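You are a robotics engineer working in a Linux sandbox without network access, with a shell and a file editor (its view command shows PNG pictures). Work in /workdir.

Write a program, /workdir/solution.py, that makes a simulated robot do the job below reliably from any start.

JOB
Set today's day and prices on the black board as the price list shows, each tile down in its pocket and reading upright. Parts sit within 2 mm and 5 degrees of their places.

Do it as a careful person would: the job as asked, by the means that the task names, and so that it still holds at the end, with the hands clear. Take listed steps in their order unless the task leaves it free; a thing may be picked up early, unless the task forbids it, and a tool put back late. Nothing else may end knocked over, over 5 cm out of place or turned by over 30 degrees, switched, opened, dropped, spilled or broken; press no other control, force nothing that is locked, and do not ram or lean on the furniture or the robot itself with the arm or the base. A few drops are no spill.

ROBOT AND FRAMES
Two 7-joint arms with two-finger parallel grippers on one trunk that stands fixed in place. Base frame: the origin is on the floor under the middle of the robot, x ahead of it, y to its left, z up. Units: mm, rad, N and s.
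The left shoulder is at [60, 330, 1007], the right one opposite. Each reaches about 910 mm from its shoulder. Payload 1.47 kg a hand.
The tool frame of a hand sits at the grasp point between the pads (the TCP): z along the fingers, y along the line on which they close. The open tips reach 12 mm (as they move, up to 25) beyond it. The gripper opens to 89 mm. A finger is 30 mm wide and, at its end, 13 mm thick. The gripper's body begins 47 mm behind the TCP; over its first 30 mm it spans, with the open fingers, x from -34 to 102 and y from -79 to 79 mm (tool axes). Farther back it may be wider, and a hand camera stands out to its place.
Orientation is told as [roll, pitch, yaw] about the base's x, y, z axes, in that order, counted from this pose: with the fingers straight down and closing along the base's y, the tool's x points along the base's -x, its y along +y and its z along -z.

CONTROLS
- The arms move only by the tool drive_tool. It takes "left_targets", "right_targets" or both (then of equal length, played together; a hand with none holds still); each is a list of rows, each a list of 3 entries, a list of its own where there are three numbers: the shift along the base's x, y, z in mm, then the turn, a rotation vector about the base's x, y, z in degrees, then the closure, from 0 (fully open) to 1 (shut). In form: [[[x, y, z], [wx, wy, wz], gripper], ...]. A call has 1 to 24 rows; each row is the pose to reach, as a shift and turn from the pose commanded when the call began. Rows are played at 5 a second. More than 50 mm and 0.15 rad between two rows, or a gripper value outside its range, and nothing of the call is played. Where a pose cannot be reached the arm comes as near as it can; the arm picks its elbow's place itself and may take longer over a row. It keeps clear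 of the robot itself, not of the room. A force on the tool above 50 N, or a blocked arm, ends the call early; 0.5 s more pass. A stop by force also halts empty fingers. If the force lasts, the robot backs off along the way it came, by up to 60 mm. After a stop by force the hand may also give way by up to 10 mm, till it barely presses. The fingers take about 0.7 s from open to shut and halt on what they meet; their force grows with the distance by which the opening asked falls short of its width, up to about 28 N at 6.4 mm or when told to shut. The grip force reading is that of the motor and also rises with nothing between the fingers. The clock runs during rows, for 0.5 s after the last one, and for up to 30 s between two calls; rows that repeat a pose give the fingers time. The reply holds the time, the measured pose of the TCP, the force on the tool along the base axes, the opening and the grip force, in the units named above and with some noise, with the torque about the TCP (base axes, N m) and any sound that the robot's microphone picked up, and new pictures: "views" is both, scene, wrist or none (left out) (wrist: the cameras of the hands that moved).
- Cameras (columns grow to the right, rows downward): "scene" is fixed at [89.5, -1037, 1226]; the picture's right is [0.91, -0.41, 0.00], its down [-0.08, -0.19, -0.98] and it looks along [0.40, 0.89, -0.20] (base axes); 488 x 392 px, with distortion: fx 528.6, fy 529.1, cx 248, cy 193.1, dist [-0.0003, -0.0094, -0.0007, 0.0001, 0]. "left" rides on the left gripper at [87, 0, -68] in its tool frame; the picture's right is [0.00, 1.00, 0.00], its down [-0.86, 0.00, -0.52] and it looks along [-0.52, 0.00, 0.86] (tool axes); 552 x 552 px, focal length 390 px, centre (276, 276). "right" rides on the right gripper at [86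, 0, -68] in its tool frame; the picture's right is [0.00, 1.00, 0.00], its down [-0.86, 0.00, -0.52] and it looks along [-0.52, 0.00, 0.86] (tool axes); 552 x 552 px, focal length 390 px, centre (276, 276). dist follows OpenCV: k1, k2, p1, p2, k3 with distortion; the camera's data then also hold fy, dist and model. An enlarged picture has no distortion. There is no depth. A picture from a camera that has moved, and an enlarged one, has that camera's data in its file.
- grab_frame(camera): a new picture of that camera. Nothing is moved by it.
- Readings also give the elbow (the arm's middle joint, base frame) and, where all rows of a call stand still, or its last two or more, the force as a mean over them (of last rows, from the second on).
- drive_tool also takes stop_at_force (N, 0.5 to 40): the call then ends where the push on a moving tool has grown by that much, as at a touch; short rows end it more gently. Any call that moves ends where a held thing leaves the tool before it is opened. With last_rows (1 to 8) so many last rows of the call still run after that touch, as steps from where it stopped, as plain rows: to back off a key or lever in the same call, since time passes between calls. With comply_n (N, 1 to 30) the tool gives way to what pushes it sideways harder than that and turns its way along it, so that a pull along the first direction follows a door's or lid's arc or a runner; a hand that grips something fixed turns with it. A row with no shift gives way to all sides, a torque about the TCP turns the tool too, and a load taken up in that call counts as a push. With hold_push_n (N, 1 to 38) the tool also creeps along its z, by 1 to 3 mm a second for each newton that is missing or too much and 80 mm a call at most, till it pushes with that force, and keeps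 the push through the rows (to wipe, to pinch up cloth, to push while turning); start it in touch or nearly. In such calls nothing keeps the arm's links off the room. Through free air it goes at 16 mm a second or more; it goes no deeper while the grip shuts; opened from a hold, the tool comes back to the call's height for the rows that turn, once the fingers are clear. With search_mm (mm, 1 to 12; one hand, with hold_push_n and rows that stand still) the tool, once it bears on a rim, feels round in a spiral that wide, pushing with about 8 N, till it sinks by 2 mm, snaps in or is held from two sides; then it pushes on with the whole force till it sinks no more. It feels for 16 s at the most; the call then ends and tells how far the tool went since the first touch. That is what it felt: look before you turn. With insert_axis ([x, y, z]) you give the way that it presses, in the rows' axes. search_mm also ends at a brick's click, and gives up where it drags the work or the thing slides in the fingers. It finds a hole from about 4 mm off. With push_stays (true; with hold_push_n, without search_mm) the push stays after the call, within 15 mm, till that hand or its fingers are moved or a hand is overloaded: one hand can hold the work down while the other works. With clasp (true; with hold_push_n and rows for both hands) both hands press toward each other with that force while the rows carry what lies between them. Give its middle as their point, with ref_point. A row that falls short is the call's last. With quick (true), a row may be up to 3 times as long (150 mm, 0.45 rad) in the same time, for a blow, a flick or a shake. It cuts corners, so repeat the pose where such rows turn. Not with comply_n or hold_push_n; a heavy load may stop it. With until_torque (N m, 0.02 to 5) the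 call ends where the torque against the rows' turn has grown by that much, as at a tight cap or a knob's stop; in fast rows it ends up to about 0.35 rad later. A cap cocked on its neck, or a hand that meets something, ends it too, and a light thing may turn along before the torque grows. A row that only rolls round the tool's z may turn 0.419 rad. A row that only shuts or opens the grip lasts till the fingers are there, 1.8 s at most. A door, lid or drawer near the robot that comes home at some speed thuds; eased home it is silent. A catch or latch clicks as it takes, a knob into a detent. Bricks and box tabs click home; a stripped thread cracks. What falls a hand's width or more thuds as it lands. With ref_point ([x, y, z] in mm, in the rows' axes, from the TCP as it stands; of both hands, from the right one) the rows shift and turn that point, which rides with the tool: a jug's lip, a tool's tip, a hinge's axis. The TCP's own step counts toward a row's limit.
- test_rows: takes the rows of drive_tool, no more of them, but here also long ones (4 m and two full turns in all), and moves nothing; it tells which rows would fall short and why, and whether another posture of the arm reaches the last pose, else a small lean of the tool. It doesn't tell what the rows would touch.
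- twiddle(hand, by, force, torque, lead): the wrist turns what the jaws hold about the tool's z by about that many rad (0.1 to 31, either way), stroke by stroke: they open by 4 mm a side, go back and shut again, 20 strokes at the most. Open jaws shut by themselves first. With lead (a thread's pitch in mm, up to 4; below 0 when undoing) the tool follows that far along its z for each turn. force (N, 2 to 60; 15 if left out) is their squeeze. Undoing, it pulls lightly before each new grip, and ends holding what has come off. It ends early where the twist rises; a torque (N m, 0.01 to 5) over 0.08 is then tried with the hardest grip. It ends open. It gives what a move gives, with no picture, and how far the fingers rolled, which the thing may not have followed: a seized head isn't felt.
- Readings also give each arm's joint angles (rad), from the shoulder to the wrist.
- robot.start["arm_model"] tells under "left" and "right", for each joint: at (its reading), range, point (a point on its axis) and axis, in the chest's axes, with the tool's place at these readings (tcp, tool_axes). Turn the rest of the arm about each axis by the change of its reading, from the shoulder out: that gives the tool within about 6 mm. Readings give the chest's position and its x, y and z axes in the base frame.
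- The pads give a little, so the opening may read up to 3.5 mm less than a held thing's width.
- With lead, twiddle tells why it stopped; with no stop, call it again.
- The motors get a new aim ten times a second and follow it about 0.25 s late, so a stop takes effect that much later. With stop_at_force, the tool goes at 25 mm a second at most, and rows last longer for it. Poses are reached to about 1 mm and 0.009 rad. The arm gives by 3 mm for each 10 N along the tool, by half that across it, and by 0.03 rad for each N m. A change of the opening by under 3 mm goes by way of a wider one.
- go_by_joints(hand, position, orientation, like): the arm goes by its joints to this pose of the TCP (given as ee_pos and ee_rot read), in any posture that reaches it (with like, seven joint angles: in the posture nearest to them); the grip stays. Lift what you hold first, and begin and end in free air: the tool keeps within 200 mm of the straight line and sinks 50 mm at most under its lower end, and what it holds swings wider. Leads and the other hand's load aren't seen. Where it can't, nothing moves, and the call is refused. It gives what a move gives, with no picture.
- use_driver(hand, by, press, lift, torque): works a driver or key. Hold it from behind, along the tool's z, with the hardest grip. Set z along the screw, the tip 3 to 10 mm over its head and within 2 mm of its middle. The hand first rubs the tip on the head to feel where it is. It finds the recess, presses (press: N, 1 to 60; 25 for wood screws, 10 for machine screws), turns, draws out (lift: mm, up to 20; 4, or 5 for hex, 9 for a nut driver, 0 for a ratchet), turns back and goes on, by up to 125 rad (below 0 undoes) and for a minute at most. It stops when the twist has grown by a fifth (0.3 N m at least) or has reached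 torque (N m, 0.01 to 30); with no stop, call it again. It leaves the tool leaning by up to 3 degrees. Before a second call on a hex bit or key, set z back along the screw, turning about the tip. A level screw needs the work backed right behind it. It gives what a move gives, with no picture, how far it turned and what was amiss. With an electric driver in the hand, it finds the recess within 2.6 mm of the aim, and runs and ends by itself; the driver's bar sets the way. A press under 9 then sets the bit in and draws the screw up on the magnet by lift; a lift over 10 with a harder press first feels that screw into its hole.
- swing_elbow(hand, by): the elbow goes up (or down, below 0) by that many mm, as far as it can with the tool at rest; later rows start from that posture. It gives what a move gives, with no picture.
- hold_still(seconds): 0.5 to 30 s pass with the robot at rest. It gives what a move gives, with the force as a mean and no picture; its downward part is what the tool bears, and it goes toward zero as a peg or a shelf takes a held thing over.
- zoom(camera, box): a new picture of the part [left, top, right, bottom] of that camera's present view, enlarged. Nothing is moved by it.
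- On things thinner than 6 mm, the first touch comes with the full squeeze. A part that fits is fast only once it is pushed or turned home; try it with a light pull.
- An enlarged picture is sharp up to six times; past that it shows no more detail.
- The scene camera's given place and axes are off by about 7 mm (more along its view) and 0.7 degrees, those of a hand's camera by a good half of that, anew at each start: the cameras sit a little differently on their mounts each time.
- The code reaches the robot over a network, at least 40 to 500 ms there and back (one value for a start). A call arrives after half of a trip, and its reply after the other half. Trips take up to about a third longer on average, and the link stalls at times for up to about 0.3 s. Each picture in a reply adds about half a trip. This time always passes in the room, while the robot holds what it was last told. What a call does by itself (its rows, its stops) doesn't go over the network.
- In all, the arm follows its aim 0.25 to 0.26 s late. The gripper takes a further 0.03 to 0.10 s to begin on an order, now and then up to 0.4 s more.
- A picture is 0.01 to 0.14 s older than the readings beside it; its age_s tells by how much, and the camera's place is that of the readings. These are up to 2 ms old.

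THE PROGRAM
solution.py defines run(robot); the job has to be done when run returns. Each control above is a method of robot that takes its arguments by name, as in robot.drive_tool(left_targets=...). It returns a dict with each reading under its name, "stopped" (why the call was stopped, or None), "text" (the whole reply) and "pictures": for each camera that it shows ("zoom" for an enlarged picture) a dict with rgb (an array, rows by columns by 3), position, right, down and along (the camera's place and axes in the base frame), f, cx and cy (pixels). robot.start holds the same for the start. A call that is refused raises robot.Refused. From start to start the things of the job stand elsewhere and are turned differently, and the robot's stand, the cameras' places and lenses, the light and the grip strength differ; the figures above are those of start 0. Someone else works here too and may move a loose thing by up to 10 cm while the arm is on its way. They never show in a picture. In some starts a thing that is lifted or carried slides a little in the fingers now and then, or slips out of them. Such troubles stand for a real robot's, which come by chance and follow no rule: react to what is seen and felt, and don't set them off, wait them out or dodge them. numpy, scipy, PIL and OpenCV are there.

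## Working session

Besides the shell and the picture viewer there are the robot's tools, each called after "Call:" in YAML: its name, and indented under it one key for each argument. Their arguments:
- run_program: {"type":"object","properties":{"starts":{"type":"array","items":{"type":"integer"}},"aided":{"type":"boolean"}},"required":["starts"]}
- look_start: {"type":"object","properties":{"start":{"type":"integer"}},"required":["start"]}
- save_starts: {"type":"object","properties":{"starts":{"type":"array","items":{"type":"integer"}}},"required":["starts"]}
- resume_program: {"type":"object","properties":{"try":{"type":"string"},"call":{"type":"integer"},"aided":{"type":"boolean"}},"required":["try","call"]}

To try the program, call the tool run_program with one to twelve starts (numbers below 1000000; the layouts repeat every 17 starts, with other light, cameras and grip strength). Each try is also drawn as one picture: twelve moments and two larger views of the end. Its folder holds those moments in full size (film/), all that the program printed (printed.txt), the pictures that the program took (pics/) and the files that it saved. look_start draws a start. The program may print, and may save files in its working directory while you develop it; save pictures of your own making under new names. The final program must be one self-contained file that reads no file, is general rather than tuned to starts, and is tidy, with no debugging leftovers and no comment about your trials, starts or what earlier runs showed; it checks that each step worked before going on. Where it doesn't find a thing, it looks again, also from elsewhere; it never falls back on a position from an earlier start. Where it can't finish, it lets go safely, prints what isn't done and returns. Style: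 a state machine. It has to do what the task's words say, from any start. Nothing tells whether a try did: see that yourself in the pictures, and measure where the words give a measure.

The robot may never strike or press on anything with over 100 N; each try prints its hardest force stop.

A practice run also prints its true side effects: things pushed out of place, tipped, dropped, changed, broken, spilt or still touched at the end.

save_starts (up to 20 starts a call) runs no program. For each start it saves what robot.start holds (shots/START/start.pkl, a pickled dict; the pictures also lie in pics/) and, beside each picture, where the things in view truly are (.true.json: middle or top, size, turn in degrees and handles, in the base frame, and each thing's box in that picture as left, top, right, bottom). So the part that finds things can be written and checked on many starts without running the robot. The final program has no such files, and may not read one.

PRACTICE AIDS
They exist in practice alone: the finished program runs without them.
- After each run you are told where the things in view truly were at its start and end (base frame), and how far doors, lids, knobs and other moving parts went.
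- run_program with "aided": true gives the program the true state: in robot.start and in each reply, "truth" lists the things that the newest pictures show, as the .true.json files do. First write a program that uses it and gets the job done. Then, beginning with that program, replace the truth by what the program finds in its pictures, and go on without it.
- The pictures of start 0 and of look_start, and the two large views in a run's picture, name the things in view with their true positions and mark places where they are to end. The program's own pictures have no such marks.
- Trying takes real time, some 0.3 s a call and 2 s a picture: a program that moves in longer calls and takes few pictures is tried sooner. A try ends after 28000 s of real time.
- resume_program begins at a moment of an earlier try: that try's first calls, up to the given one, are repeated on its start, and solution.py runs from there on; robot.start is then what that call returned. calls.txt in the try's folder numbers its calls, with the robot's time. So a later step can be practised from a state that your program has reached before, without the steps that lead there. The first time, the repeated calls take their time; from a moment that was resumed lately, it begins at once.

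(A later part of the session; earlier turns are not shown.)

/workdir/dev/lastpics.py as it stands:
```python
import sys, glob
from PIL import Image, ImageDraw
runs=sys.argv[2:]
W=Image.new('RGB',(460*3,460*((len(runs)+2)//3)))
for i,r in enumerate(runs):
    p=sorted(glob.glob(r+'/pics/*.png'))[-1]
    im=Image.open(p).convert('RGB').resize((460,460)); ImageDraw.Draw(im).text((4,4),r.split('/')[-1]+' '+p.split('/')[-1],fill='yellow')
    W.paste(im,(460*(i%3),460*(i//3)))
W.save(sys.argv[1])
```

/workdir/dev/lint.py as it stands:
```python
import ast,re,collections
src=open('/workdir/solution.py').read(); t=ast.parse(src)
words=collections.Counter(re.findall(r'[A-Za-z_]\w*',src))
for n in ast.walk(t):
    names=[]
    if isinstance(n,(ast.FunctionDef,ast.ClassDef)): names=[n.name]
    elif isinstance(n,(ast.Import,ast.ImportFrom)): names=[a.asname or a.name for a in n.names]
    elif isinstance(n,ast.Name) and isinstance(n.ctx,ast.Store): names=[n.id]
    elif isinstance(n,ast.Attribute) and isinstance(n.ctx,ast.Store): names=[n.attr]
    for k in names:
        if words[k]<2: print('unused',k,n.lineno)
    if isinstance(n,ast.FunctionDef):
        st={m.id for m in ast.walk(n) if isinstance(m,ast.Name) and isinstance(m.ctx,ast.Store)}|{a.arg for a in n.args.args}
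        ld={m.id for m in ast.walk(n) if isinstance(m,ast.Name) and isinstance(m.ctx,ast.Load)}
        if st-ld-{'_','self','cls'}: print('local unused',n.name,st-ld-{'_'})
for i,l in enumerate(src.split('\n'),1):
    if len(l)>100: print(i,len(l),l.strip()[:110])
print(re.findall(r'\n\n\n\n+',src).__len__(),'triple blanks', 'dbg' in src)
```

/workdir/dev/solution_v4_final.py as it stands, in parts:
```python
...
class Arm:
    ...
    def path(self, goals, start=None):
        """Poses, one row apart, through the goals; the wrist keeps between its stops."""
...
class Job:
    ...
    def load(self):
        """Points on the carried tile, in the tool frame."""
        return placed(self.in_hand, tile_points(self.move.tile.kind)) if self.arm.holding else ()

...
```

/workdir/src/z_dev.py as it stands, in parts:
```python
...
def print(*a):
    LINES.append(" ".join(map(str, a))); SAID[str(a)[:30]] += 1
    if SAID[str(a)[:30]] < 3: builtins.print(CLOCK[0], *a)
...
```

View /workdir/dev/last029.png

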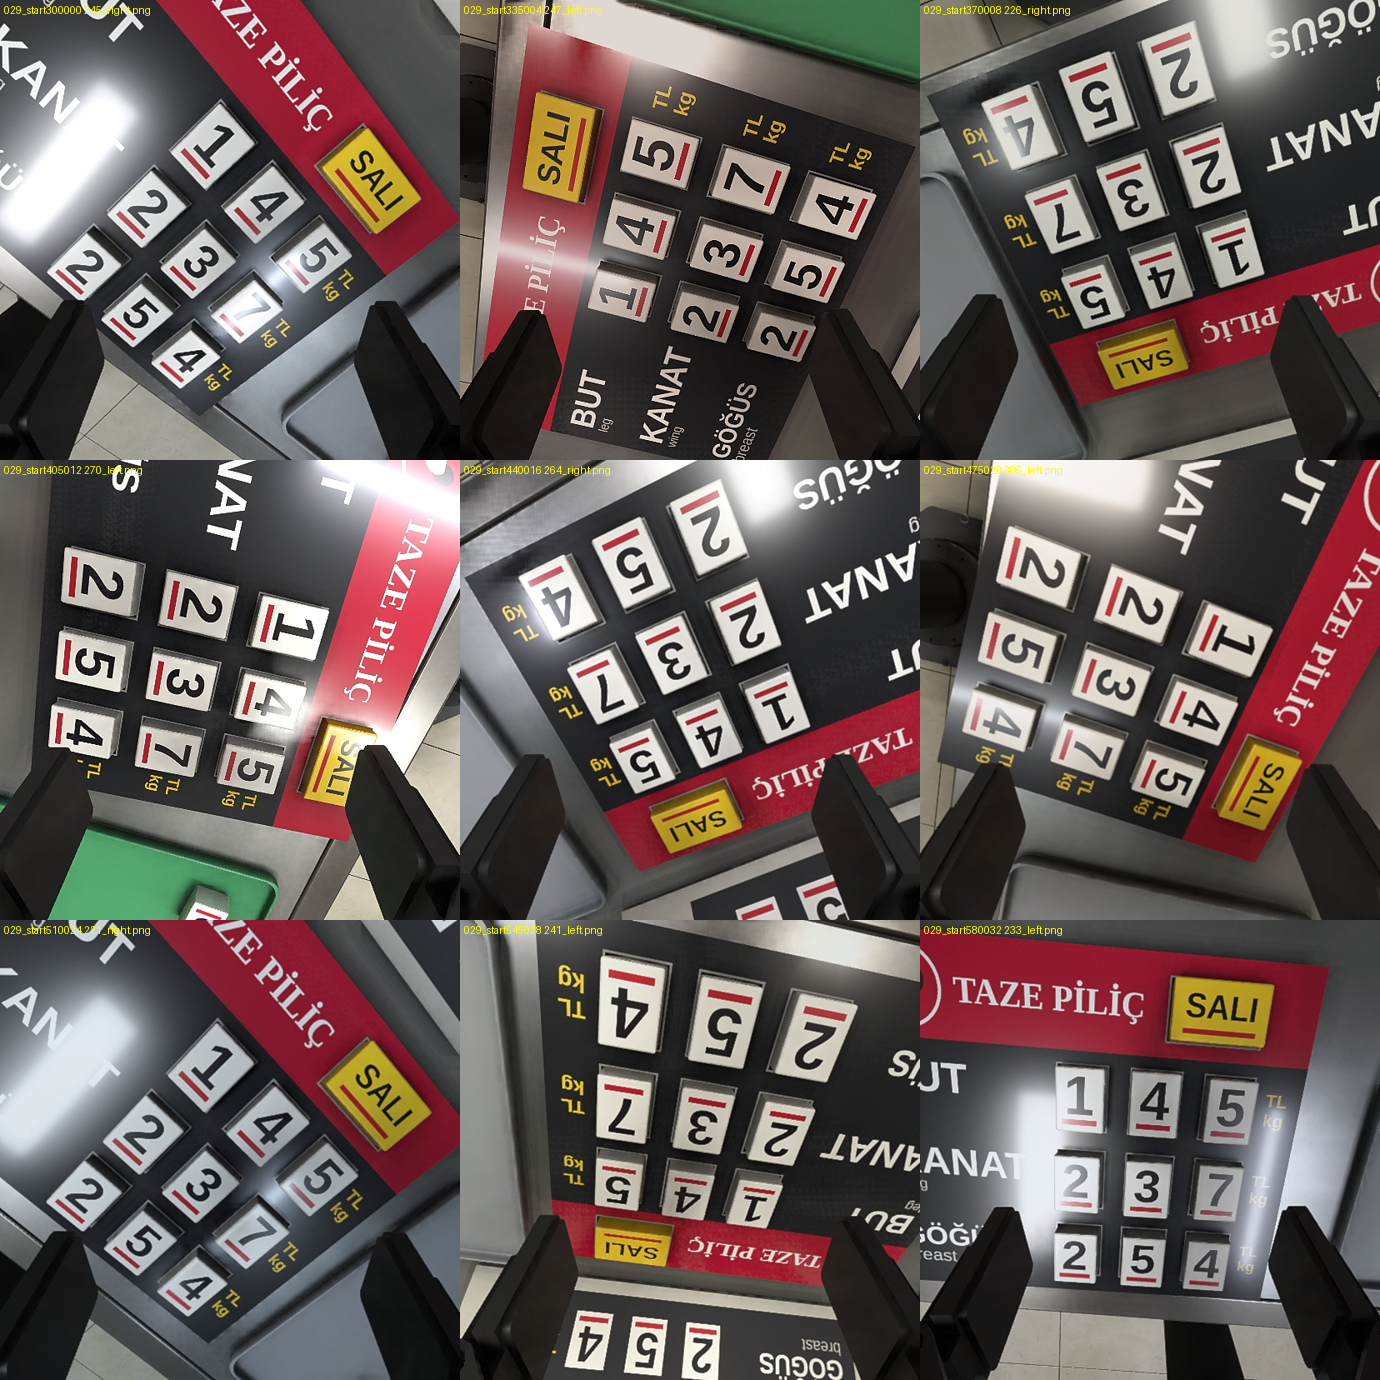

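Call:
run_program:
  starts: [615036,650040,685044,720048,755052,790056,825060,860064]

```text
start 615036: the program ran to its end; ended at 603 s after 235 calls; force stops 0; side effects: none; picture: runs/030_start615036/film.png
truly, at the start (base frame, mm): black price board middle [679.0, 85.0, 849.0], turned -89.0 degrees; tuesday tile middle [693.0, 420.0, 853.0], turned -84.0 degrees; number one tile middle [628.0, 428.0, 853.0], turned -34.0 degrees; number four tile middle [756.0, -251.0, 853.0], turned 45.0 degrees; number five tile middle [532.0, -186.0, 849.0], turned 108.0 degrees; number two tile middle [753.0, 391.0, 853.0], turned 113.0 degrees; number three tile middle [718.0, -448.0, 849.0], turned 143.0 degrees; number seven tile middle [679.0, 278.0, 853.0], turned -97.0 degrees; number two tile middle [847.0, -275.0, 849.0], turned -178.0 degrees; number five tile middle [668.0, 540.0, 849.0], turned -103.0 degrees; number four tile middle [633.0, -151.0, 853.0], turned -168.0 degrees; number eight tile middle [615.0, 301.0, 853.0], turned -6.0 degrees; friday tile middle [620.0, -247.0, 853.0], turned -79.0 degrees
truly, at the end (base frame, mm): black price board middle [679.0, 85.0, 849.0], turned -89.0 degrees; tuesday tile middle [767.0, 9.0, 861.0], turned -89.0 degrees; number one tile middle [708.0, 88.0, 861.0], turned -89.0 degrees; number four tile middle [710.0, 41.0, 861.0], turned -89.0 degrees; number five tile middle [710.0, -7.0, 861.0], turned -89.0 degrees; number two tile middle [597.0, 87.0, 861.0], turned -89.0 degrees; number three tile middle [654.0, 39.0, 861.0], turned -89.0 degrees; number seven tile middle [654.0, -8.0, 861.0], turned -89.0 degrees; number two tile middle [653.0, 87.0, 861.0], turned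 -90.0 degrees; number five tile middle [598.0, 39.0, 861.0], turned -89.0 degrees; number four tile middle [598.0, -9.0, 861.0], turned -89.0 degrees; number eight tile middle [615.0, 301.0, 853.0], turned -6.0 degrees; green parts tray middle [692.0, 375.0, 846.0], turned -90.0 degrees; friday tile middle [620.0, -247.0, 853.0], turned -79.0 degrees; number six tile middle [690.0, -291.0, 853.0], turned -80.0 degrees; grey parts tray middle [692.0, -245.0, 846.0], turned -90.0 degrees
CARRY: the tile slipped out of the fingers
The day and all prices are set.

start 650040: the program ran to its end; ended at 553 s after 227 calls; force stops 0; side effects: none; picture: runs/030_start650040/film.png
truly, at the start (base frame, mm): black price board middle [671.0, 31.0, 849.0], turned -95.0 degrees; tuesday tile middle [703.0, 410.0, 853.0], turned -74.0 degrees; number one tile middle [602.0, 508.0, 849.0], turned 173.0 degrees; number four tile middle [757.0, -251.0, 853.0], turned -65.0 degrees; number five tile middle [690.0, -244.0, 853.0], turned -120.0 degrees; number two tile middle [792.0, 409.0, 853.0], turned 36.0 degrees; number three tile middle [648.0, -500.0, 849.0], turned 130.0 degrees; number seven tile middle [690.0, 279.0, 853.0], turned 82.0 degrees; number two tile middle [852.0, -285.0, 849.0], turned -21.0 degrees; number five tile middle [684.0, 513.0, 849.0], turned -178.0 degrees; number four tile middle [537.0, -201.0, 849.0], turned -160.0 degrees; number eight tile middle [615.0, 251.0, 853.0], turned -6.0 degrees
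truly, at the end (base frame, mm): black price board middle [671.0, 31.0, 849.0], turned -95.0 degrees; tuesday tile middle [750.0, -54.0, 861.0], turned -95.0 degrees; number one tile middle [702.0, 30.0, 861.0], turned -95.0 degrees; number four tile middle [581.0, -53.0, 861.0], turned -95.0 degrees; number five tile middle [586.0, -6.0, 861.0], turned -95.0 degrees; number two tile middle [589.0, 40.0, 861.0], turned -95.0 degrees; number three tile middle [641.0, -12.0, 861.0], turned -95.0 degrees; number seven tile middle [637.0, -59.0, 861.0], turned -94.0 degrees; number two tile middle [645.0, 35.0, 861.0], turned -95.0 degrees; number five tile middle [693.0, -64.0, 861.0], turned -95.0 degrees; number four tile middle [697.0, -17.0, 861.0], turned -95.0 degrees; friday tile middle [620.0, -297.0, 853.0], turned -79.0 degrees; number six tile middle [690.0, -341.0, 853.0], turned -80.0 degrees; number eight tile middle [615.0, 251.0, 853.0], turned -6.0 degrees; green parts tray middle [692.0, 325.0, 846.0], turned -90.0 degrees; grey parts tray middle [692.0, -295.0, 846.0], turned -90.0 degrees
The fingers closed to 0.0 mm, not on the tile's sides.
The day and all prices are set.

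start 685044: the program ran to its end; ended at 615 s after 233 calls; force stops 0; side effects: none; picture: runs/030_start685044/film.png
truly, at the start (base frame, mm): black price board middle [624.0, 87.0, 849.0], turned -90.0 degrees; tuesday tile middle [697.0, 447.0, 853.0], turned -17.0 degrees; number one tile middle [490.0, 370.0, 849.0], turned -21.0 degrees; number four tile middle [824.0, -305.0, 849.0], turned 124.0 degrees; number five tile middle [488.0, -357.0, 849.0], turned 159.0 degrees; number two tile middle [818.0, 346.0, 849.0], turned -115.0 degrees; number three tile middle [562.0, -170.0, 853.0], turned 54.0 degrees; number seven tile middle [632.0, 528.0, 849.0], turned 96.0 degrees; number two tile middle [709.0, -243.0, 853.0], turned 36.0 degrees; number five tile middle [625.0, 339.0, 853.0], turned -79.0 degrees; number four tile middle [653.0, -400.0, 849.0], turned -9.0 degrees; friday tile middle [570.0, -247.0, 853.0], turned -79.0 degrees; number six tile middle [640.0, -291.0, 853.0], turned -80.0 degrees; grey parts tray middle [642.0, -245.0, 846.0], turned -90.0 degrees; number eight tile middle [565.0, 301.0, 853.0], turned -6.0 degrees
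truly, at the end (base frame, mm): black price board middle [624.0, 87.0, 849.0], turned -90.0 degrees; tuesday tile middle [711.0, 9.0, 861.0], turned -90.0 degrees; number one tile middle [654.0, 90.0, 861.0], turned -89.0 degrees; number four tile middle [654.0, 42.0, 861.0], turned -90.0 degrees; number five tile middle [654.0, -5.0, 861.0], turned -90.0 degrees; number two tile middle [598.0, 89.0, 861.0], turned -90.0 degrees; number three tile middle [598.0, 42.0, 861.0], turned -90.0 degrees; number seven tile middle [598.0, -5.0, 861.0], turned -90.0 degrees; number two tile middle [541.0, 88.0, 861.0], turned -89.0 degrees; number five tile middle [542.0, 41.0, 861.0], turned -90.0 degrees; number four tile middle [542.0, -6.0, 861.0], turned -89.0 degrees; number eight tile middle [565.0, 301.0, 853.0], turned -6.0 degrees; green parts tray middle [642.0, 375.0, 846.0], turned -90.0 degrees; friday tile middle [570.0, -247.0, 853.0], turned -79.0 degrees; number six tile middle [640.0, -291.0, 853.0], turned -80.0 degrees; number zero tile middle [717.0, 333.0, 853.0], turned -75.0 degrees
The day and all prices are set.

start 720048: the program ran to its end; ended at 483 s after 206 calls; force stops 0; side effects: none; picture: runs/030_start720048/film.png
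truly, at the start (base frame, mm): black price board middle [628.0, 174.0, 849.0], turned -90.0 degrees; tuesday tile middle [684.0, 570.0, 853.0], turned 18.0 degrees; number one tile middle [559.0, 492.0, 853.0], turned 106.0 degrees; number four tile middle [712.0, -217.0, 853.0], turned -159.0 degrees; number five tile middle [567.0, -73.0, 853.0], turned -99.0 degrees; number two tile middle [737.0, 379.0, 853.0], turned 66.0 degrees; number three tile middle [707.0, -143.0, 853.0], turned 62.0 degrees; number seven tile middle [631.0, 650.0, 849.0], turned -149.0 degrees; number two tile middle [788.0, -143.0, 849.0], turned -2.0 degrees; number five tile middle [567.0, 547.0, 853.0], turned -82.0 degrees; number four tile middle [693.0, -357.0, 849.0], turned 85.0 degrees; number eight tile middle [565.0, 401.0, 853.0], turned -6.0 degrees
truly, at the end (base frame, mm): black price board middle [628.0, 174.0, 849.0], turned -90.0 degrees; tuesday tile middle [715.0, 95.0, 861.0], turned -90.0 degrees; number one tile middle [658.0, 176.0, 861.0], turned -90.0 degrees; number four tile middle [545.0, 82.0, 861.0], turned -91.0 degrees; number five tile middle [658.0, 82.0, 861.0], turned -90.0 degrees; number two tile middle [546.0, 176.0, 861.0], turned -91.0 degrees; number three tile middle [602.0, 128.0, 861.0], turned -90.0 degrees; number seven tile middle [601.0, 81.0, 861.0], turned -90.0 degrees; number two tile middle [602.0, 176.0, 861.0], turned -91.0 degrees; number five tile middle [546.0, 130.0, 861.0], turned -91.0 degrees; number four tile middle [658.0, 128.0, 861.0], turned -91.0 degrees; number eight tile middle [565.0, 401.0, 853.0], turned -6.0 degrees; green parts tray middle [642.0, 475.0, 846.0], turned -90.0 degrees; number zero tile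 middle [717.0, 433.0, 853.0], turned -75.0 degrees; number six tile middle [640.0, -191.0, 853.0], turned -80.0 degrees; friday tile middle [570.0, -147.0, 853.0], turned -79.0 degrees
The day and all prices are set.

start 755052: the program ran to its end; ended at 652 s after 227 calls; force stops 0; side effects: none; picture: runs/030_start755052/film.png
truly, at the start (base frame, mm): black price board middle [593.0, 39.0, 849.0], turned -90.0 degrees; tuesday tile middle [552.0, 486.0, 849.0], turned -83.0 degrees; number one tile middle [543.0, 382.0, 853.0], turned 58.0 degrees; number four tile middle [746.0, -368.0, 853.0], turned 92.0 degrees; number five tile middle [488.0, -173.0, 849.0], turned -153.0 degrees; number two tile middle [802.0, 312.0, 849.0], turned -10.0 degrees; number three tile middle [702.0, -218.0, 853.0], turned 89.0 degrees; number seven tile middle [491.0, 276.0, 849.0], turned -179.0 degrees; number two tile middle [829.0, -293.0, 849.0], turned 162.0 degrees; number five tile middle [670.0, 470.0, 849.0], turned 88.0 degrees; number four tile middle [697.0, -300.0, 853.0], turned 177.0 degrees; friday tile middle [570.0, -297.0, 853.0], turned -79.0 degrees; number six tile middle [640.0, -341.0, 853.0], turned -80.0 degrees; grey parts tray middle [642.0, -295.0, 846.0], turned -90.0 degrees; number eight tile middle [565.0, 251.0, 853.0], turned -6.0 degrees
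truly, at the end (base frame, mm): black price board middle [593.0, 39.0, 849.0], turned -90.0 degrees; tuesday tile middle [681.0, -39.0, 861.0], turned -90.0 degrees; number one tile middle [623.0, 42.0, 861.0], turned -90.0 degrees; number four tile middle [624.0, -6.0, 861.0], turned -89.0 degrees; number five tile middle [511.0, -7.0, 861.0], turned -89.0 degrees; number two tile middle [512.0, 40.0, 861.0], turned -90.0 degrees; number three tile middle [567.0, -7.0, 861.0], turned -89.0 degrees; number seven tile middle [568.0, -54.0, 861.0], turned -89.0 degrees; number two tile middle [568.0, 40.0, 861.0], turned -90.0 degrees; number five tile middle [625.0, -52.0, 861.0], turned -89.0 degrees; number four tile middle [512.0, -54.0, 861.0], turned -89.0 degrees; friday tile middle [570.0, -297.0, 853.0], turned -79.0 degrees; number six tile middle [640.0, -341.0, 853.0], turned -80.0 degrees; number eight tile middle [565.0, 251.0, 853.0], turned -6.0 degrees; green parts tray middle [642.0, 325.0, 846.0], turned -90.0 degrees; grey parts tray middle [642.0, -295.0, 846.0], turned -90.0 degrees
The tile did not go into its pocket.
CARRY: the tile slipped out of the fingers
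The day and all prices are set.

start 790056: the program ran to its end; ended at 523 s after 211 calls; force stops 0; side effects: none; picture: runs/030_start790056/film.png
truly, at the start (base frame, mm): black price board middle [676.0, 81.0, 849.0], turned -85.0 degrees; tuesday tile middle [679.0, 428.0, 853.0], turned 103.0 degrees; number one tile middle [667.0, 576.0, 849.0], turned 164.0 degrees; number four tile middle [856.0, -322.0, 849.0], turned 85.0 degrees; number five tile middle [617.0, -173.0, 853.0], turned -99.0 degrees; number two tile middle [752.0, 522.0, 849.0], turned 0.0 degrees; number three tile middle [682.0, -344.0, 853.0], turned -167.0 degrees; number seven tile middle [690.0, 329.0, 853.0], turned 82.0 degrees; number two tile middle [775.0, -313.0, 853.0], turned -64.0 degrees; number five tile middle [576.0, 543.0, 849.0], turned 129.0 degrees; number four tile middle [695.0, -462.0, 849.0], turned 95.0 degrees; number eight tile middle [615.0, 301.0, 853.0], turned -6.0 degrees
truly, at the end (base frame, mm): black price board middle [676.0, 81.0, 849.0], turned -85.0 degrees; tuesday tile middle [771.0, 11.0, 861.0], turned -85.0 degrees; number one tile middle [705.0, 86.0, 861.0], turned -85.0 degrees; number four tile middle [710.0, 39.0, 861.0], turned -85.0 degrees; number five tile middle [715.0, -9.0, 861.0], turned -85.0 degrees; number two tile middle [649.0, 81.0, 861.0], turned -85.0 degrees; number three tile middle [654.0, 34.0, 861.0], turned -84.0 degrees; number seven tile middle [659.0, -13.0, 861.0], turned -85.0 degrees; number two tile middle [594.0, 75.0, 861.0], turned -84.0 degrees; number five tile middle [599.0, 28.0, 861.0], turned -84.0 degrees; number four tile middle [604.0, -18.0, 861.0],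 turned -85.0 degrees; number eight tile middle [615.0, 301.0, 853.0], turned -6.0 degrees; green parts tray middle [692.0, 375.0, 846.0], turned -90.0 degrees; friday tile middle [620.0, -247.0, 853.0], turned -79.0 degrees; number six tile middle [690.0, -291.0, 853.0], turned -80.0 degrees; grey parts tray middle [692.0, -245.0, 846.0], turned -90.0 degrees
The day and all prices are set.

start 825060: the program ran to its end; ended at 464 s after 185 calls; force stops 0; side effects: none; picture: runs/030_start825060/film.png
truly, at the start (base frame, mm): black price board middle [611.0, 35.0, 849.0], turned -86.0 degrees; tuesday tile middle [490.0, 351.0, 849.0], turned 90.0 degrees; number one tile middle [674.0, 531.0, 849.0], turned -74.0 degrees; number four tile middle [730.0, -373.0, 853.0], turned 97.0 degrees; number five tile middle [550.0, -148.0, 849.0], turned 95.0 degrees; number two tile middle [814.0, 415.0, 849.0], turned 46.0 degrees; number three tile middle [486.0, -152.0, 849.0], turned -167.0 degrees; number seven tile middle [626.0, 251.0, 853.0], turned -77.0 degrees; number two tile middle [741.0, -235.0, 853.0], turned 89.0 degrees; number five tile middle [583.0, 350.0, 853.0], turned 129.0 degrees; number four tile middle [644.0, -285.0, 853.0], turned 159.0 degrees; number eight tile middle [565.0, 251.0, 853.0], turned -6.0 degrees; green parts tray middle [642.0, 325.0, 846.0], turned -90.0 degrees
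truly, at the end (base frame, mm): black price board middle [611.0, 35.0, 849.0], turned -86.0 degrees; tuesday tile middle [704.0, -37.0, 861.0], turned -85.0 degrees; number one tile middle [640.0, 39.0, 861.0], turned -85.0 degrees; number four tile middle [645.0, -8.0, 861.0], turned -86.0 degrees; number five tile middle [532.0, -17.0, 861.0], turned -86.0 degrees; number two tile middle [585.0, 35.0, 861.0], turned -86.0 degrees; number three tile middle [588.0, -12.0, 861.0], turned -85.0 degrees; number seven tile middle [592.0, -59.0, 861.0], turned -85.0 degrees; number two tile middle [529.0, 30.0, 861.0], turned -86.0 degrees; number five tile middle [648.0, -55.0, 861.0], turned -85.0 degrees; number four tile middle [536.0, -64.0, 861.0], turned -85.0 degrees; friday tile middle [570.0, -297.0, 853.0], turned -79.0 degrees; number six tile middle [640.0, -341.0, 853.0], turned -80.0 degrees; number eight tile middle [565.0, 251.0, 853.0], turned -6.0 degrees; green parts tray middle [642.0, 325.0, 846.0], turned -90.0 degrees; grey parts tray middle [642.0, -295.0, 846.0], turned -90.0 degrees
The day and all prices are set.

start 860064: the program ran to its end; ended at 549 s after 222 calls; force stops 0; side effects: none; picture: runs/030_start860064/film.png
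truly, at the start (base frame, mm): black price board middle [646.0, 113.0, 849.0], turned -87.0 degrees; tuesday tile middle [643.0, 470.0, 853.0], turned -84.0 degrees; number one tile middle [479.0, 324.0, 849.0], turned 164.0 degrees; number four tile middle [708.0, -162.0, 853.0], turned -160.0 degrees; number five tile middle [482.0, -203.0, 849.0], turned -100.0 degrees; number two tile middle [820.0, 363.0, 849.0], turned 80.0 degrees; number three tile middle [702.0, -292.0, 853.0], turned -82.0 degrees; number seven tile middle [547.0, 414.0, 853.0], turned -119.0 degrees; number two tile middle [880.0, -185.0, 849.0], turned -9.0 degrees; number five tile middle [652.0, 606.0, 849.0], turned 40.0 degrees; number four tile middle [630.0, -102.0, 853.0], turned -155.0 degrees; friday tile middle [570.0, -197.0, 853.0], turned -79.0 degrees; number eight tile middle [565.0, 351.0, 853.0], turned -6.0 degrees; number six tile middle [640.0, -241.0, 853.0], turned -80.0 degrees; grey parts tray middle [642.0, -195.0, 846.0], turned -90.0 degrees
truly, at the end (base frame, mm): black price board middle [646.0, 113.0, 849.0], turned -87.0 degrees; tuesday tile middle [736.0, 40.0, 861.0], turned -88.0 degrees; number one tile middle [675.0, 117.0, 861.0], turned -87.0 degrees; number four tile middle [569.0, 17.0, 861.0], turned -87.0 degrees; number five tile middle [681.0, 22.0, 861.0], turned -88.0 degrees; number two tile middle [620.0, 114.0, 861.0], turned -88.0 degrees; number three tile middle [622.0, 66.0, 861.0], turned -88.0 degrees; number seven tile middle [624.0, 20.0, 861.0], turned -88.0 degrees; number two tile middle [563.0, 111.0, 861.0], turned -87.0 degrees; number five tile middle [566.0, 64.0, 861.0], turned -87.0 degrees; number four tile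 middle [678.0, 69.0, 861.0], turned -87.0 degrees; number eight tile middle [565.0, 351.0, 853.0], turned -6.0 degrees; green parts tray middle [642.0, 425.0, 846.0], turned -90.0 degrees; friday tile middle [570.0, -197.0, 853.0], turned -79.0 degrees; number six tile middle [640.0, -241.0, 853.0], turned -80.0 degrees; grey parts tray middle [642.0, -195.0, 846.0], turned -90.0 degrees
The day and all prices are set.
```

```bash
cd /workdir; python3 dev/lastpics.py dev/last030.png runs/030_start*; cat dev/check.py; head -c 1500 dev/ends.txt; ls runs/030_start615036; for r in runs/030_*; do echo == $r; cat $r/printed.txt; done
```

```text
import sys, numpy as np
P=[("T",78,87)]+[(d,x,y) for y,ds in zip((30,-26,-82),("145","237","254")) for x,d in zip((-2,45,92),ds)]
for line in sys.stdin:
    if not line.strip(): continue
    name,rest=line.split(":"); parts=[p.split() for p in rest.split(";")]
    bx,by,ba=map(float,parts[0]); tiles=[(p[0],*map(float,p[1:])) for p in parts[1:]]
    def ev(a):
        c,s=np.cos(np.radians(a)),np.sin(np.radians(a)); out=[]
        for d,x,y in P:
            q=np.array([bx+c*x-s*y,by+s*x+c*y])
            t=min((t for t in tiles if t[0]==d),key=lambda t:np.hypot(*(q-t[1:3])))
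            out.append((np.hypot(*(q-t[1:3])),t[3],abs(t[4]-ba)))
        return np.array(out)
    o=min((ev(ba+e) for e in np.linspace(-.5,.5,11)),key=lambda o:(o[:,0]**2).sum())
    print(name,"worst offset %.1f mm, z %s, worst turn %.0f deg"%(o[:,0].max(),sorted(set(o[:,1].tolist())),o[:,2].max()))
49: 676 81 -85; T 770 11 861 -85; 1 705 86 861 -85; 4 711 38 861 -85; 5 715 -9 861 -84; 2 650 81 861 -85; 3 655 33 861 -85; 7 658 -13 861 -85; 2 595 76 861 -85; 5 599 28 861 -85; 4 604 -19 861 -85
50: 611 35 -86; T 704 -36 861 -86; 1 641 39 861 -86; 4 644 -8 861 -86; 5 532 -16 861 -86; 2 585 35 861 -86; 3 589 -13 861 -85; 7 592 -60 861 -86; 2 529 31 861 -86; 5 649 -55 861 -86; 4 537 -64 861 -86
51: 646 113 -87; T 736 39 861 -87; 1 675 117 861 -87; 4 569 16 861 -87; 5 680 23 861 -87; 2 619 114 861 -87; 3 622 66 861 -88; 7 624 20 861 -87; 2 564 111 861 -87; 5 565 64 861 -87; 4 678 69 861 -87
52: 661 -32 -94; T 741 -116 861 -94; 1 692 -32 861 -94; 4 573 -118 861 -94; 5 575 -71 861 -94; 2 579 -25 861 -95; 3 631 -76 861 -94; 7 628 -122 861 -95; 2 636 -28 861 -94; 5 684 -127 861 -94; 4 688 -80 861 -95
53: 597 28 88; T 513 109 861 87; 1 567 26 861 87; 4 683 116 861 87; 5 570 120 861 87; 2 622 24 861 88; 3 624 72 861 88; 7 626 119 861 87; 2 679 22 861 88; 5 681 69 861 87; 4 568 73 861 88
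54: 591 36 -90; T 679 -41 861 -90; 1 621 38 861 -90; 4 621 -8 861 -90; 5 510 -9 861 -90; 2 566 39 861 -90; 3 566 -9 861 -90; 7 565 -55 861 -90; 2 510 38 861 -89; 5 621 -56 861 -90; 4 509 -55 861 -90
55: 669 63 96; T 574 131 861 97; 1 639 57 861 96; 4 740 163 861 96; 5 746 117 861 96; 2 750 70 861 96; 3 689 111 861 96; 7 685 158 861 96; 2 694 64 861 96; 5 629 151 861 96; 4 633 104 861 96
56: 635 -33 -93; T 719 -115 861 -93; 1 665 -33 861 -93; 4 662 -80 861 -92; 5 660 -127 861 -93; 2 609 -30 861 -93; 3calls.txt
film
film.png
pics
printed.txt
solution.py
== runs/030_start615036
CARRY: the tile slipped out of the fingers
The day and all prices are set.
== runs/030_start650040
The fingers closed to 0.0 mm, not on the tile's sides.
The day and all prices are set.
== runs/030_start685044
The day and all prices are set.
== runs/030_start720048
The day and all prices are set.
== runs/030_start755052
The tile did not go into its pocket.
CARRY: the tile slipped out of the fingers
The day and all prices are set.
== runs/030_start790056
The day and all prices are set.
== runs/030_start825060
The day and all prices are set.
== runs/030_start860064
The day and all prices are set.
```

View /workdir/dev/last030.png

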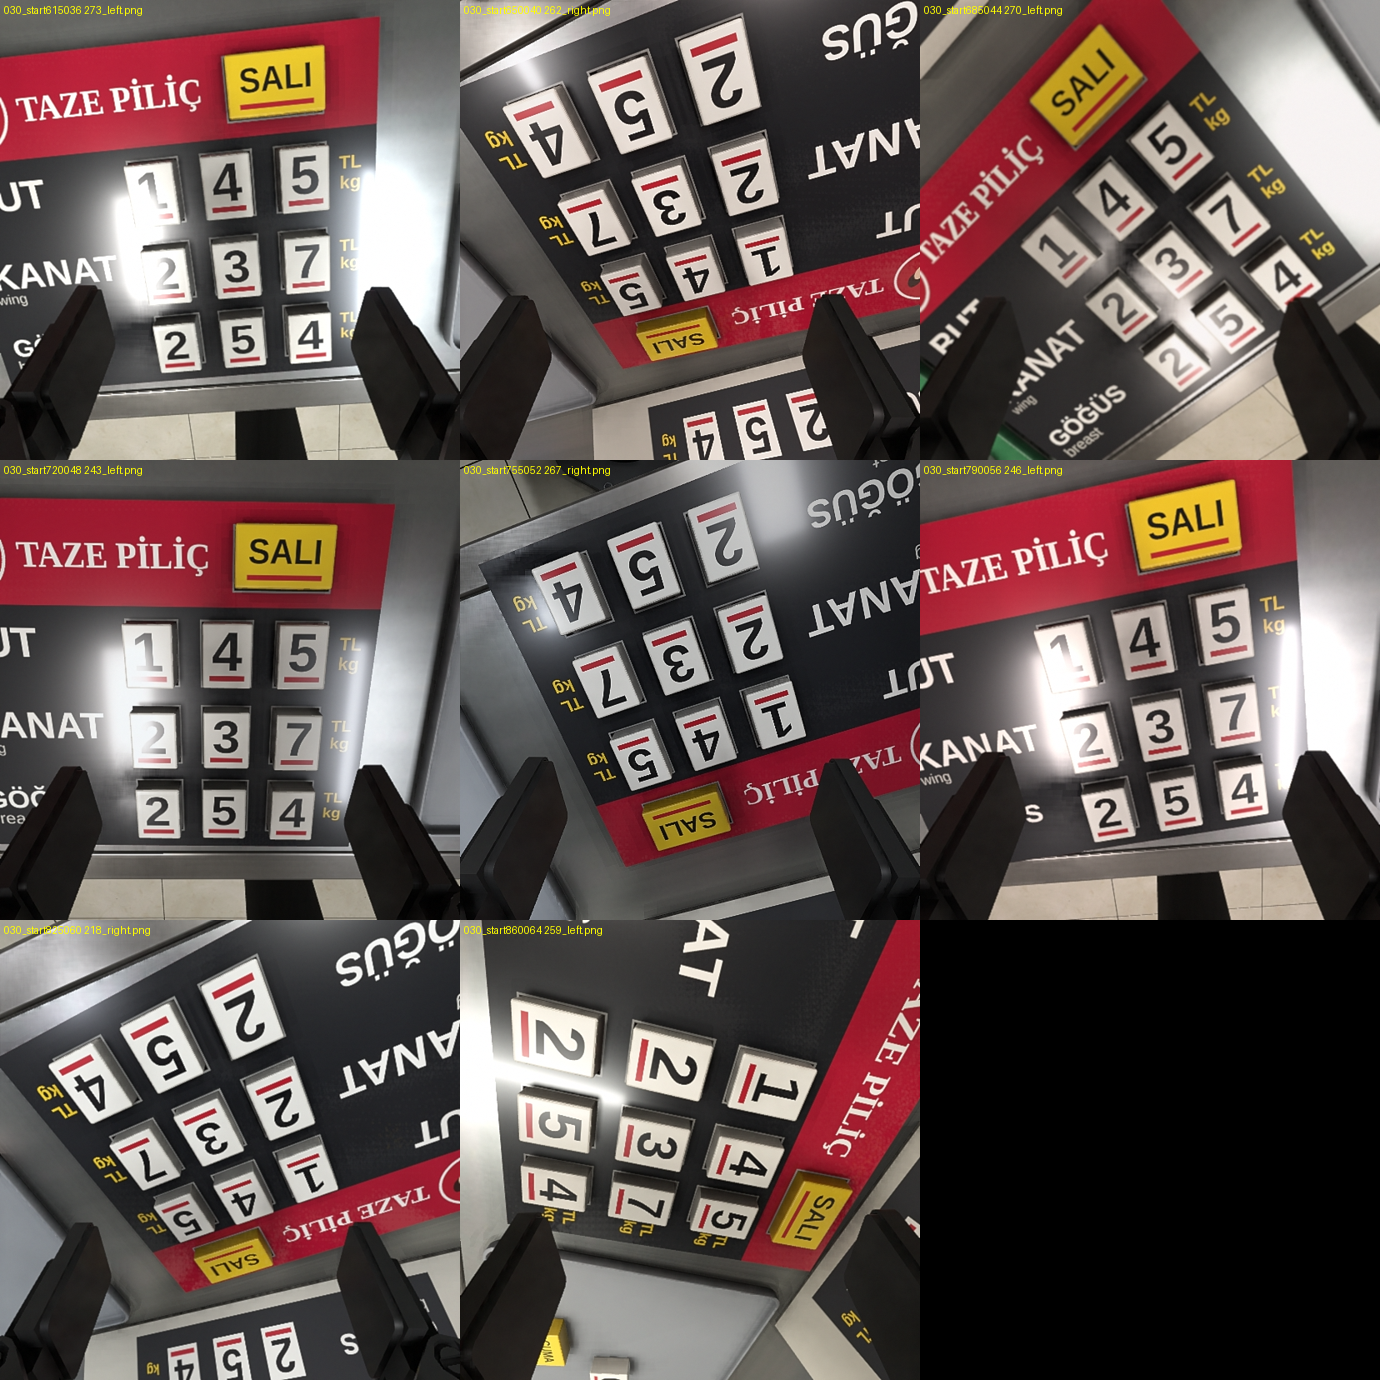

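```bash
cd /workdir; cat > dev/ends030.txt <<'EOF'
615036: 679 85 -89; T 767 9 861 -89; 1 708 88 861 -89; 4 710 41 861 -89; 5 710 -7 861 -89; 2 597 87 861 -89; 3 654 39 861 -89; 7 654 -8 861 -89; 2 653 87 861 -90; 5 598 39 861 -89; 4 598 -9 861 -89
650040: 671 31 -95; T 750 -54 861 -95; 1 702 30 861 -95; 4 581 -53 861 -95; 5 586 -6 861 -95; 2 589 40 861 -95; 3 641 -12 861 -95; 7 637 -59 861 -94; 2 645 35 861 -95; 5 693 -64 861 -95; 4 697 -17 861 -95
685044: 624 87 -90; T 711 9 861 -90; 1 654 90 861 -89; 4 654 42 861 -90; 5 654 -5 861 -90; 2 598 89 861 -90; 3 598 42 861 -90; 7 598 -5 861 -90; 2 541 88 861 -89; 5 542 41 861 -90; 4 542 -6 861 -89
720048: 628 174 -90; T 715 95 861 -90; 1 658 176 861 -90; 4 545 82 861 -91; 5 658 82 861 -90; 2 546 176 861 -91; 3 602 128 861 -90; 7 601 81 861 -90; 2 602 176 861 -91; 5 546 130 861 -91; 4 658 128 861 -91
755052: 593 39 -90; T 681 -39 861 -90; 1 623 42 861 -90; 4 624 -6 861 -89; 5 511 -7 861 -89; 2 512 40 861 -90; 3 567 -7 861 -89; 7 568 -54 861 -89; 2 568 40 861 -90; 5 625 -52 861 -89; 4 512 -54 861 -89
790056: 676 81 -85; T 771 11 861 -85; 1 705 86 861 -85; 4 710 39 861 -85; 5 715 -9 861 -85; 2 649 81 861 -85; 3 654 34 861 -84; 7 659 -13 861 -85; 2 594 75 861 -84; 5 599 28 861 -84; 4 604 -18 861 -85
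825060: 611 35 -86; T 704 -37 861 -85; 1 640 39 861 -85; 4 645 -8 861 -86; 5 532 -17 861 -86; 2 585 35 861 -86; 3 588 -12 861 -85; 7 592 -59 861 -85; 2 529 30 861 -86; 5 648 -55 861 -85; 4 536 -64 861 -85
860064: 646 113 -87; T 736 40 861 -88; 1 675 117 861 -87; 4 569 17 861 -87; 5 681 22 861 -88; 2 620 114 861 -88; 3 622 66 861 -88; 7 624 20 861 -88; 2 563 111 861 -87; 5 566 64 861 -87; 4 678 69 861 -87
EOF
python3 dev/check.py < dev/ends030.txt; python3 dev/lint.py; grep -n "open(\|np.load\|pickle\|imread\|imwrite\|truth" solution.py; wc -l solution.py; sed -n 1,40p solution.py; head -5 runs/030_start755052/calls.txt; grep -n -i "search\|hold_push" runs/030_start755052/calls.txt | cut -c1-220 | head -40
```

```text
615036 worst offset 1.1 mm, z [861.0], worst turn 1 deg
650040 worst offset 1.0 mm, z [861.0], worst turn 1 deg
685044 worst offset 1.2 mm, z [861.0], worst turn 1 deg
720048 worst offset 1.3 mm, z [861.0], worst turn 1 deg
755052 worst offset 1.4 mm, z [861.0], worst turn 1 deg
790056 worst offset 1.3 mm, z [861.0], worst turn 1 deg
825060 worst offset 1.1 mm, z [861.0], worst turn 1 deg
860064 worst offset 1.0 mm, z [861.0], worst turn 1 deg
unused find_board 1519
unused read_list 1531
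unused plan 1625
unused approach 1651
unused inspect 1662
unused grasp 1679
unused relocate 1754
unused insert 1766
unused put_aside 1780
unused set_down 1805
unused recover 1824
unused verify 1842
unused finish 1855
0 triple blanks False
1873 solution.py
"""Set the day and the prices on the black pocket board as the price list shows.

The hand cameras are calibrated on the board's pocket outlines.  The tiles pictured
on the price list are cut out and serve as the templates by which the real tiles are
recognised and measured, on the counter and in the fingers.  A state machine (Job)
then moves one tile at a time and checks every step by picture, grip width or touch.
A tile that was moved or dropped is sought again and, if it has tumbled, turned back up.

Units are mm, degrees and N.  A frame is a 4 x 4 matrix in the base frame.  The frame
of a printed thing lies in the middle of its face, x to the right and y up as it reads.
"""
import itertools
from collections import Counter
from contextlib import suppress
from dataclasses import dataclass, field
from enum import Enum, auto
from functools import lru_cache
from typing import NamedTuple

import cv2
import numpy as np
from scipy.ndimage import gaussian_filter, gaussian_filter1d, gaussian_gradient_magnitude
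from scipy.optimize import least_squares
from scipy.spatial.transform import Rotation


# ------------------------------------------------------------------ shapes of the things

TILE_THICKNESS = 18.0


class Kind(NamedTuple):
    """A sort of tile, as it lies."""
    size: tuple             # width and height of its top
    bar: tuple = None       # length, thickness and y of the red underline; None on a blank top
    listed: float = 1.0     # how much larger the list prints its lettering
    thickness: float = TILE_THICKNESS

    @property
    def tumbled(self):
1 5.1 s drive_tool
2 8.8 s drive_tool
3 9.3 s grab_frame
4 10.8 s zoom
5 12.3 s go_by_joints
```

View /workdir/runs/030_start755052/film.png

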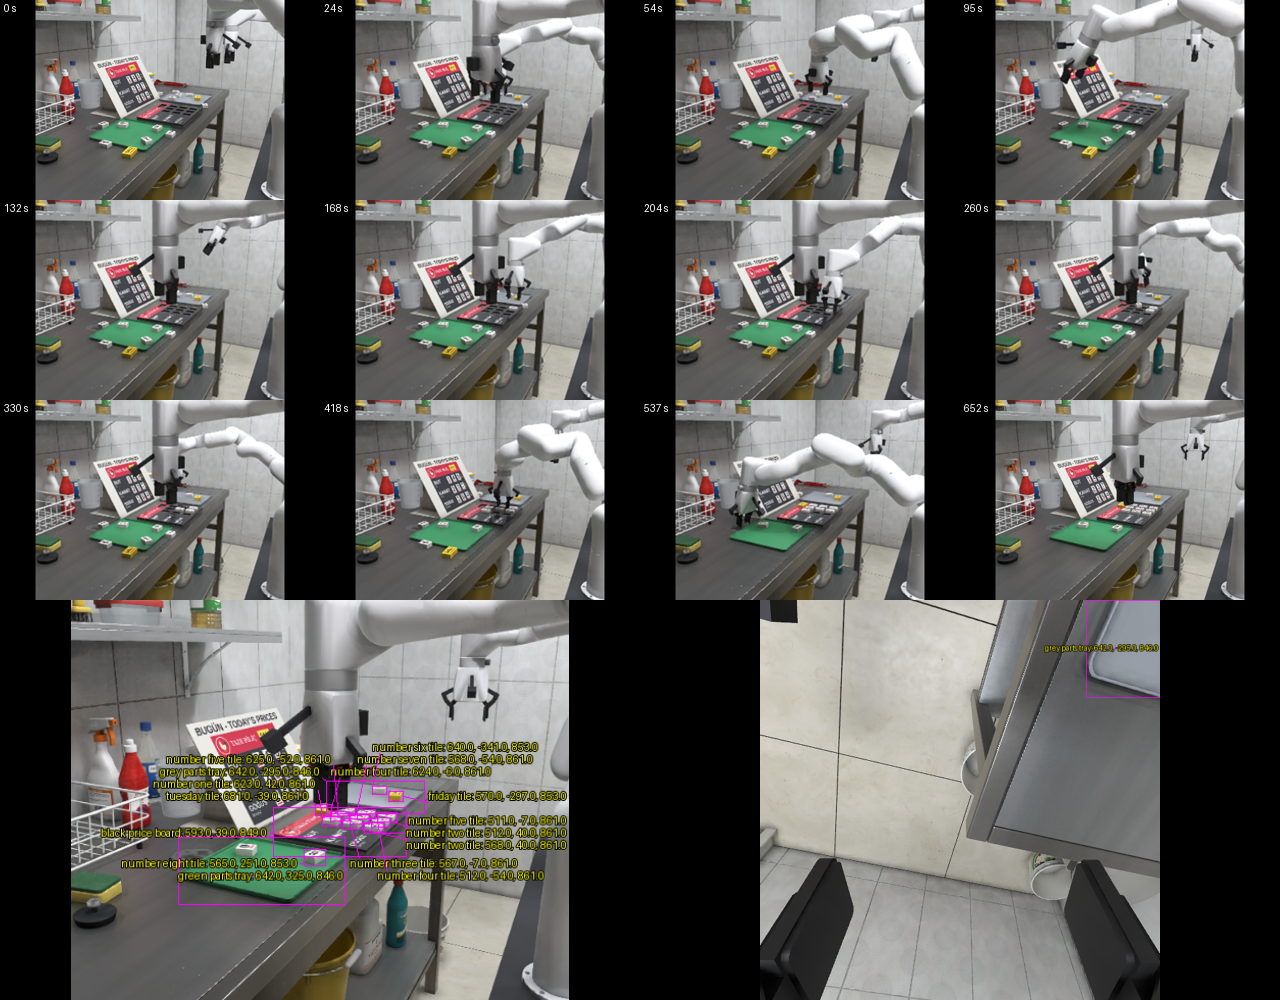

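```bash
cd /workdir; grep -n "PARK\|def park" -A1 solution.py | head -40; sed -n 1500,1520p solution.py; sed -n 1850,1873p solution.py; cat dev/mont2.py; ls runs/030_start755052/pics | head -20; ls runs/030_start755052/pics | wc -l
```

```text
1455:    def park(self, arm):
1456-        x, y, z = arm.shoulder + (350, arm.side * 170, 70)

    def look_around(self, point, distance):
        """Views of a place from several sides, which are new ones after each survey."""
        self.use(self.nearest_arm(point))
        shift = 35 * (self.visits[State.SURVEY] - 1)
        for turn in self.turns(30 + (turn + shift) % 300 for turn in (10, 100, 170, 280)):
            yield from self.look_at(point, turn, distance, (15, 30, 0, 45, -15, 60, -30))

    # ---- getting to know the place

    def board_views(self):
        if self.visits[State.FIND_BOARD] == 1:
            yield from (View(self.robot.start["pictures"][arm.name], arm) for arm in self.arms)
        for y in (60, -120, 240, -300, 420):
            self.use(self.nearest_arm((0, y, 0)))
            heading = self.arm.bearing(420, y) + self.arm.side * 25
            self.travel(Pose(420, y, self.arm.shoulder[2] + 150, heading))
            yield self.arm.look()

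    def find_board(self):
        lines = outline(POCKETS, OUTLINE_EXCESS)
                   for pocket in range(len(POCKETS))):
                self.verified = True
                return State.FINISH
        return State.PLAN

    def finish(self):
        """Let go of anything still held, take the hands away and tell how things stand."""
        if self.arm and self.arm.holding:
            with suppress(*self.troubles):
                self.let_go()
        for arm in self.arms:
            with suppress(*self.troubles):
                self.park(arm)
        if self.verified:
            print("The day and all prices are set.")
        else:
            pockets = self.room.open_pockets() if self.room.wanted else range(len(POCKETS))
            print("Not done:", ", ".join(POCKET_NAMES[pocket] for pocket in pockets)
                  or "the last check of the board")
        return State.DONE


def run(robot):
    Job(robot).run()
import sys,glob
from PIL import Image, ImageDraw
r=sys.argv[1]; ids=sys.argv[2:]; S=345; n=4
W=Image.new('RGB',(S*n,S*((len(ids)+n-1)//n)))
for i,k in enumerate(ids):
    p=glob.glob(f'/workdir/runs/{r}/pics/{int(k):03d}_*.png')[0]
    im=Image.open(p).convert('RGB').resize((S,S),Image.LANCZOS); d=ImageDraw.Draw(im); d.rectangle((0,0,70,14),fill='black'); d.text((3,2),p.split('/')[-1][:-4],fill='yellow')
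    W.paste(im,(S*(i%n),S*(i//n)))
W.save('/workdir/dev/m.png')
000_left.json
000_left.png
000_right.json
000_right.png
000_scene.json
000_scene.png
004_right.json
004_right.png
005_zoom.json
005_zoom.png
011_right.json
011_right.png
013_right.json
013_right.png
017_right.json
017_right.png
020_right.json
020_right.png
022_right.json
022_right.png
122
```

```bash
cd /workdir; python3 - <<'EOF'
import json,glob,os
for r in ("030_start755052","030_start650040"):
    print(r)
    out=[]
    for f in sorted(glob.glob(f"runs/{r}/pics/*.json")):
        d=json.load(open(f)); p=d.get("position")
        if p is None: continue
        out.append("%s(%d,%d,%d)"%(os.path.basename(f)[:-5],*p))
    print(" ".join(out))
EOF
```

```text
030_start755052
000_left(296,81,1188) 000_right(300,-254,1164) 000_scene(62,1227,1289) 004_right(449,41,1010) 005_zoom(449,41,1010) 011_right(485,-5,1024) 013_right(559,96,1023) 017_right(594,0,1052) 020_right(664,-72,1023) 022_right(516,-140,978) 028_left(436,1,979) 031_left(558,-98,1024) 033_left(591,-7,1053) 036_left(665,69,1024) 039_left(541,89,1024) 043_left(450,256,1184) 047_left(732,389,1189) 049_left(571,381,1230) 055_right(449,-401,1183) 059_right(730,-314,1189) 061_right(571,-297,1231) 065_right(782,-308,992) 072_right(510,29,981) 077_right(510,31,998) 083_right(550,-142,1006) 089_right(510,64,999) 095_right(511,64,997) 100_right(509,61,1016) 105_right(702,-306,993) 115_right(522,-16,1085) 117_right(629,9,1086) 119_right(648,-66,1088) 122_right(561,-103,1088) 127_right(660,-1,1007) 133_right(566,78,982) 137_right(566,75,1002) 142_right(749,-450,1001) 149_right(623,71,992) 153_right(621,70,1009) 158_left(477,424,1002) 165_left(704,40,993) 170_left(696,42,1014) 174_left(579,274,994) 179_left(568,29,980) 184_left(566,31,998) 187_left(671,547,1000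) 194_left(626,-133,990) 199_left(625,-132,1011) 205_left(557,431,1018) 210_left(682,-98,1016) 216_left(674,-102,1028) 221_left(700,330,968) 227_left(508,141,961) 232_left(511,144,980) 237_right(833,-289,1033) 242_right(512,115,1023) 246_right(512,115,1047) 253_left(529,17,1010) 258_left(655,40,984) 263_left(654,39,1003) 267_right(536,10,1065)
030_start650040
000_left(293,89,1168) 000_right(224,-641,1202) 000_scene(152,874,1424) 007_right(528,31,1015) 008_zoom(528,31,1015) 011_right(561,-3,1027) 014_right(648,61,1042) 017_right(667,-7,1055) 020_right(714,-61,1042) 022_right(581,-140,982) 028_left(511,-10,982) 030_left(644,-79,1043) 033_left(668,-10,1057) 035_left(715,43,1042) 038_left(613,80,1027) 042_left(524,254,1183) 046_left(806,381,1188) 048_left(648,373,1229) 053_right(523,-407,1179) 057_right(805,-320,1187) 060_right(645,-306,1228) 064_right(730,-171,992) 067_right(597,-160,1066) 069_right(747,-213,1092) 073_right(540,-176,1002) 079_right(503,0,993) 084_right(507,-1,1008) 089_right(579,-558,991) 095_right(724,-18,983) 102_right(726,-17,995) 105_right(825,-223,1000) 111_right(660,-63,993) 116_right(660,-60,1013) 119_right(594,-180,1012) 125_right(701,48,1004) 130_right(699,42,1025) 136_left(780,267,988) 143_left(541,-52,976) 147_left(544,-50,993) 154_left(844,446,1017) 159_left(582,-25,1005) 164_left(582,-25,1021) 167_left(681,457,1020) 173_left(746,-69,1017) 178_left(750,-68,1031) 181_left(592,436,1007) 187_left(770,21,996) 191_left(774,21,1019) 194_left(799,21,1031) 202_left(691,191,1042) 205_left(743,24,1118) 208_left(739,20,1117) 211_left(739,419,1031) 216_left(788,-57,1020) 221_left(793,-59,1036) 225_right(867,-292,1030) 231_right(705,131,1023) 235_right(704,131,1047) 240_left(674,212,1007) 246_left(730,27,986) 250_left(728,26,1004) 254_right(622,-120,1041) 257_right(720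,-35,1065) 259_right(706,29,1064) 262_right(562,28,1042)
```

```bash
cd /workdir; sed -n 1455,1475p solution.py; sed -n 85,125p runs/030_start755052/calls.txt | tr '\n' ';'; echo; python3 dev/mont2.py 030_start755052 83 89 95 100 105 115 117 119 122 127 133 137; cp dev/m.png dev/m1.png; python3 dev/mont2.py 030_start650040 64 67 69 73; cp dev/m.png dev/m2.png
```

```text
    def park(self, arm):
        x, y, z = arm.shoulder + (350, arm.side * 170, 70)
        goal = Pose(x, y, z, np.clip(arm.turn(arm.pose), 30, 330) + arm.bearing(x, y))
        for _ in range(2):
            arm.play(arm.path(self.room.route(arm, goal) or [goal]))
            if not arm.stopped:
                return
            arm.rise(LOOK_HEIGHT)
        raise Stuck(f"the {arm.name} hand could not get out of the way")

    def use(self, arm):
        """Make that arm the one at work, and undo any winding-up of its joints."""
        if self.arm and self.arm.holding:
            return
        if arm is not self.arm:
            self.park(next(other for other in self.arms if other is not arm))
            self.arm = arm
        if arm.twist > 0.55 and self.room.sheet is not None:
            low, high = self.room.gaps(arm.pose, FULL_OPENING)
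            if arm.twist > 1.1 or high < 45:
                self.park(arm)
85 236.4 s drive_tool;86 238.0 s hold_still;87 239.6 s drive_tool;88 244.3 s drive_tool;89 244.9 s grab_frame;90 250.1 s drive_tool;91 250.6 s grab_frame;92 254.8 s drive_tool;93 255.2 s grab_frame;94 259.8 s drive_tool;95 260.2 s grab_frame;96 278.6 s test_rows;97 284.4 s drive_tool;98 285.5 s drive_tool;99 285.9 s grab_frame;100 292.0 s drive_tool;101 294.2 s drive_tool;102 295.7 s drive_tool;103 298.5 s drive_tool;104 298.9 s grab_frame;105 304.2 s drive_tool;106 306.4 s drive_tool;107 308.1 s drive_tool;108 308.5 s grab_frame;109 311.6 s test_rows;110 317.4 s drive_tool;111 319.3 s drive_tool;112 319.8 s grab_frame;113 325.7 s drive_tool;114 327.6 s drive_tool;115 329.4 s drive_tool;116 335.1 s drive_tool;117 336.9 s drive_tool;118 337.3 s grab_frame;119 342.5 s drive_tool;120 344.4 s drive_tool;121 346.2 s drive_tool;122 346.6 s grab_frame;123 353.9 s drive_tool;124 354.4 s test_rows;125 358.7 s drive_tool;
```

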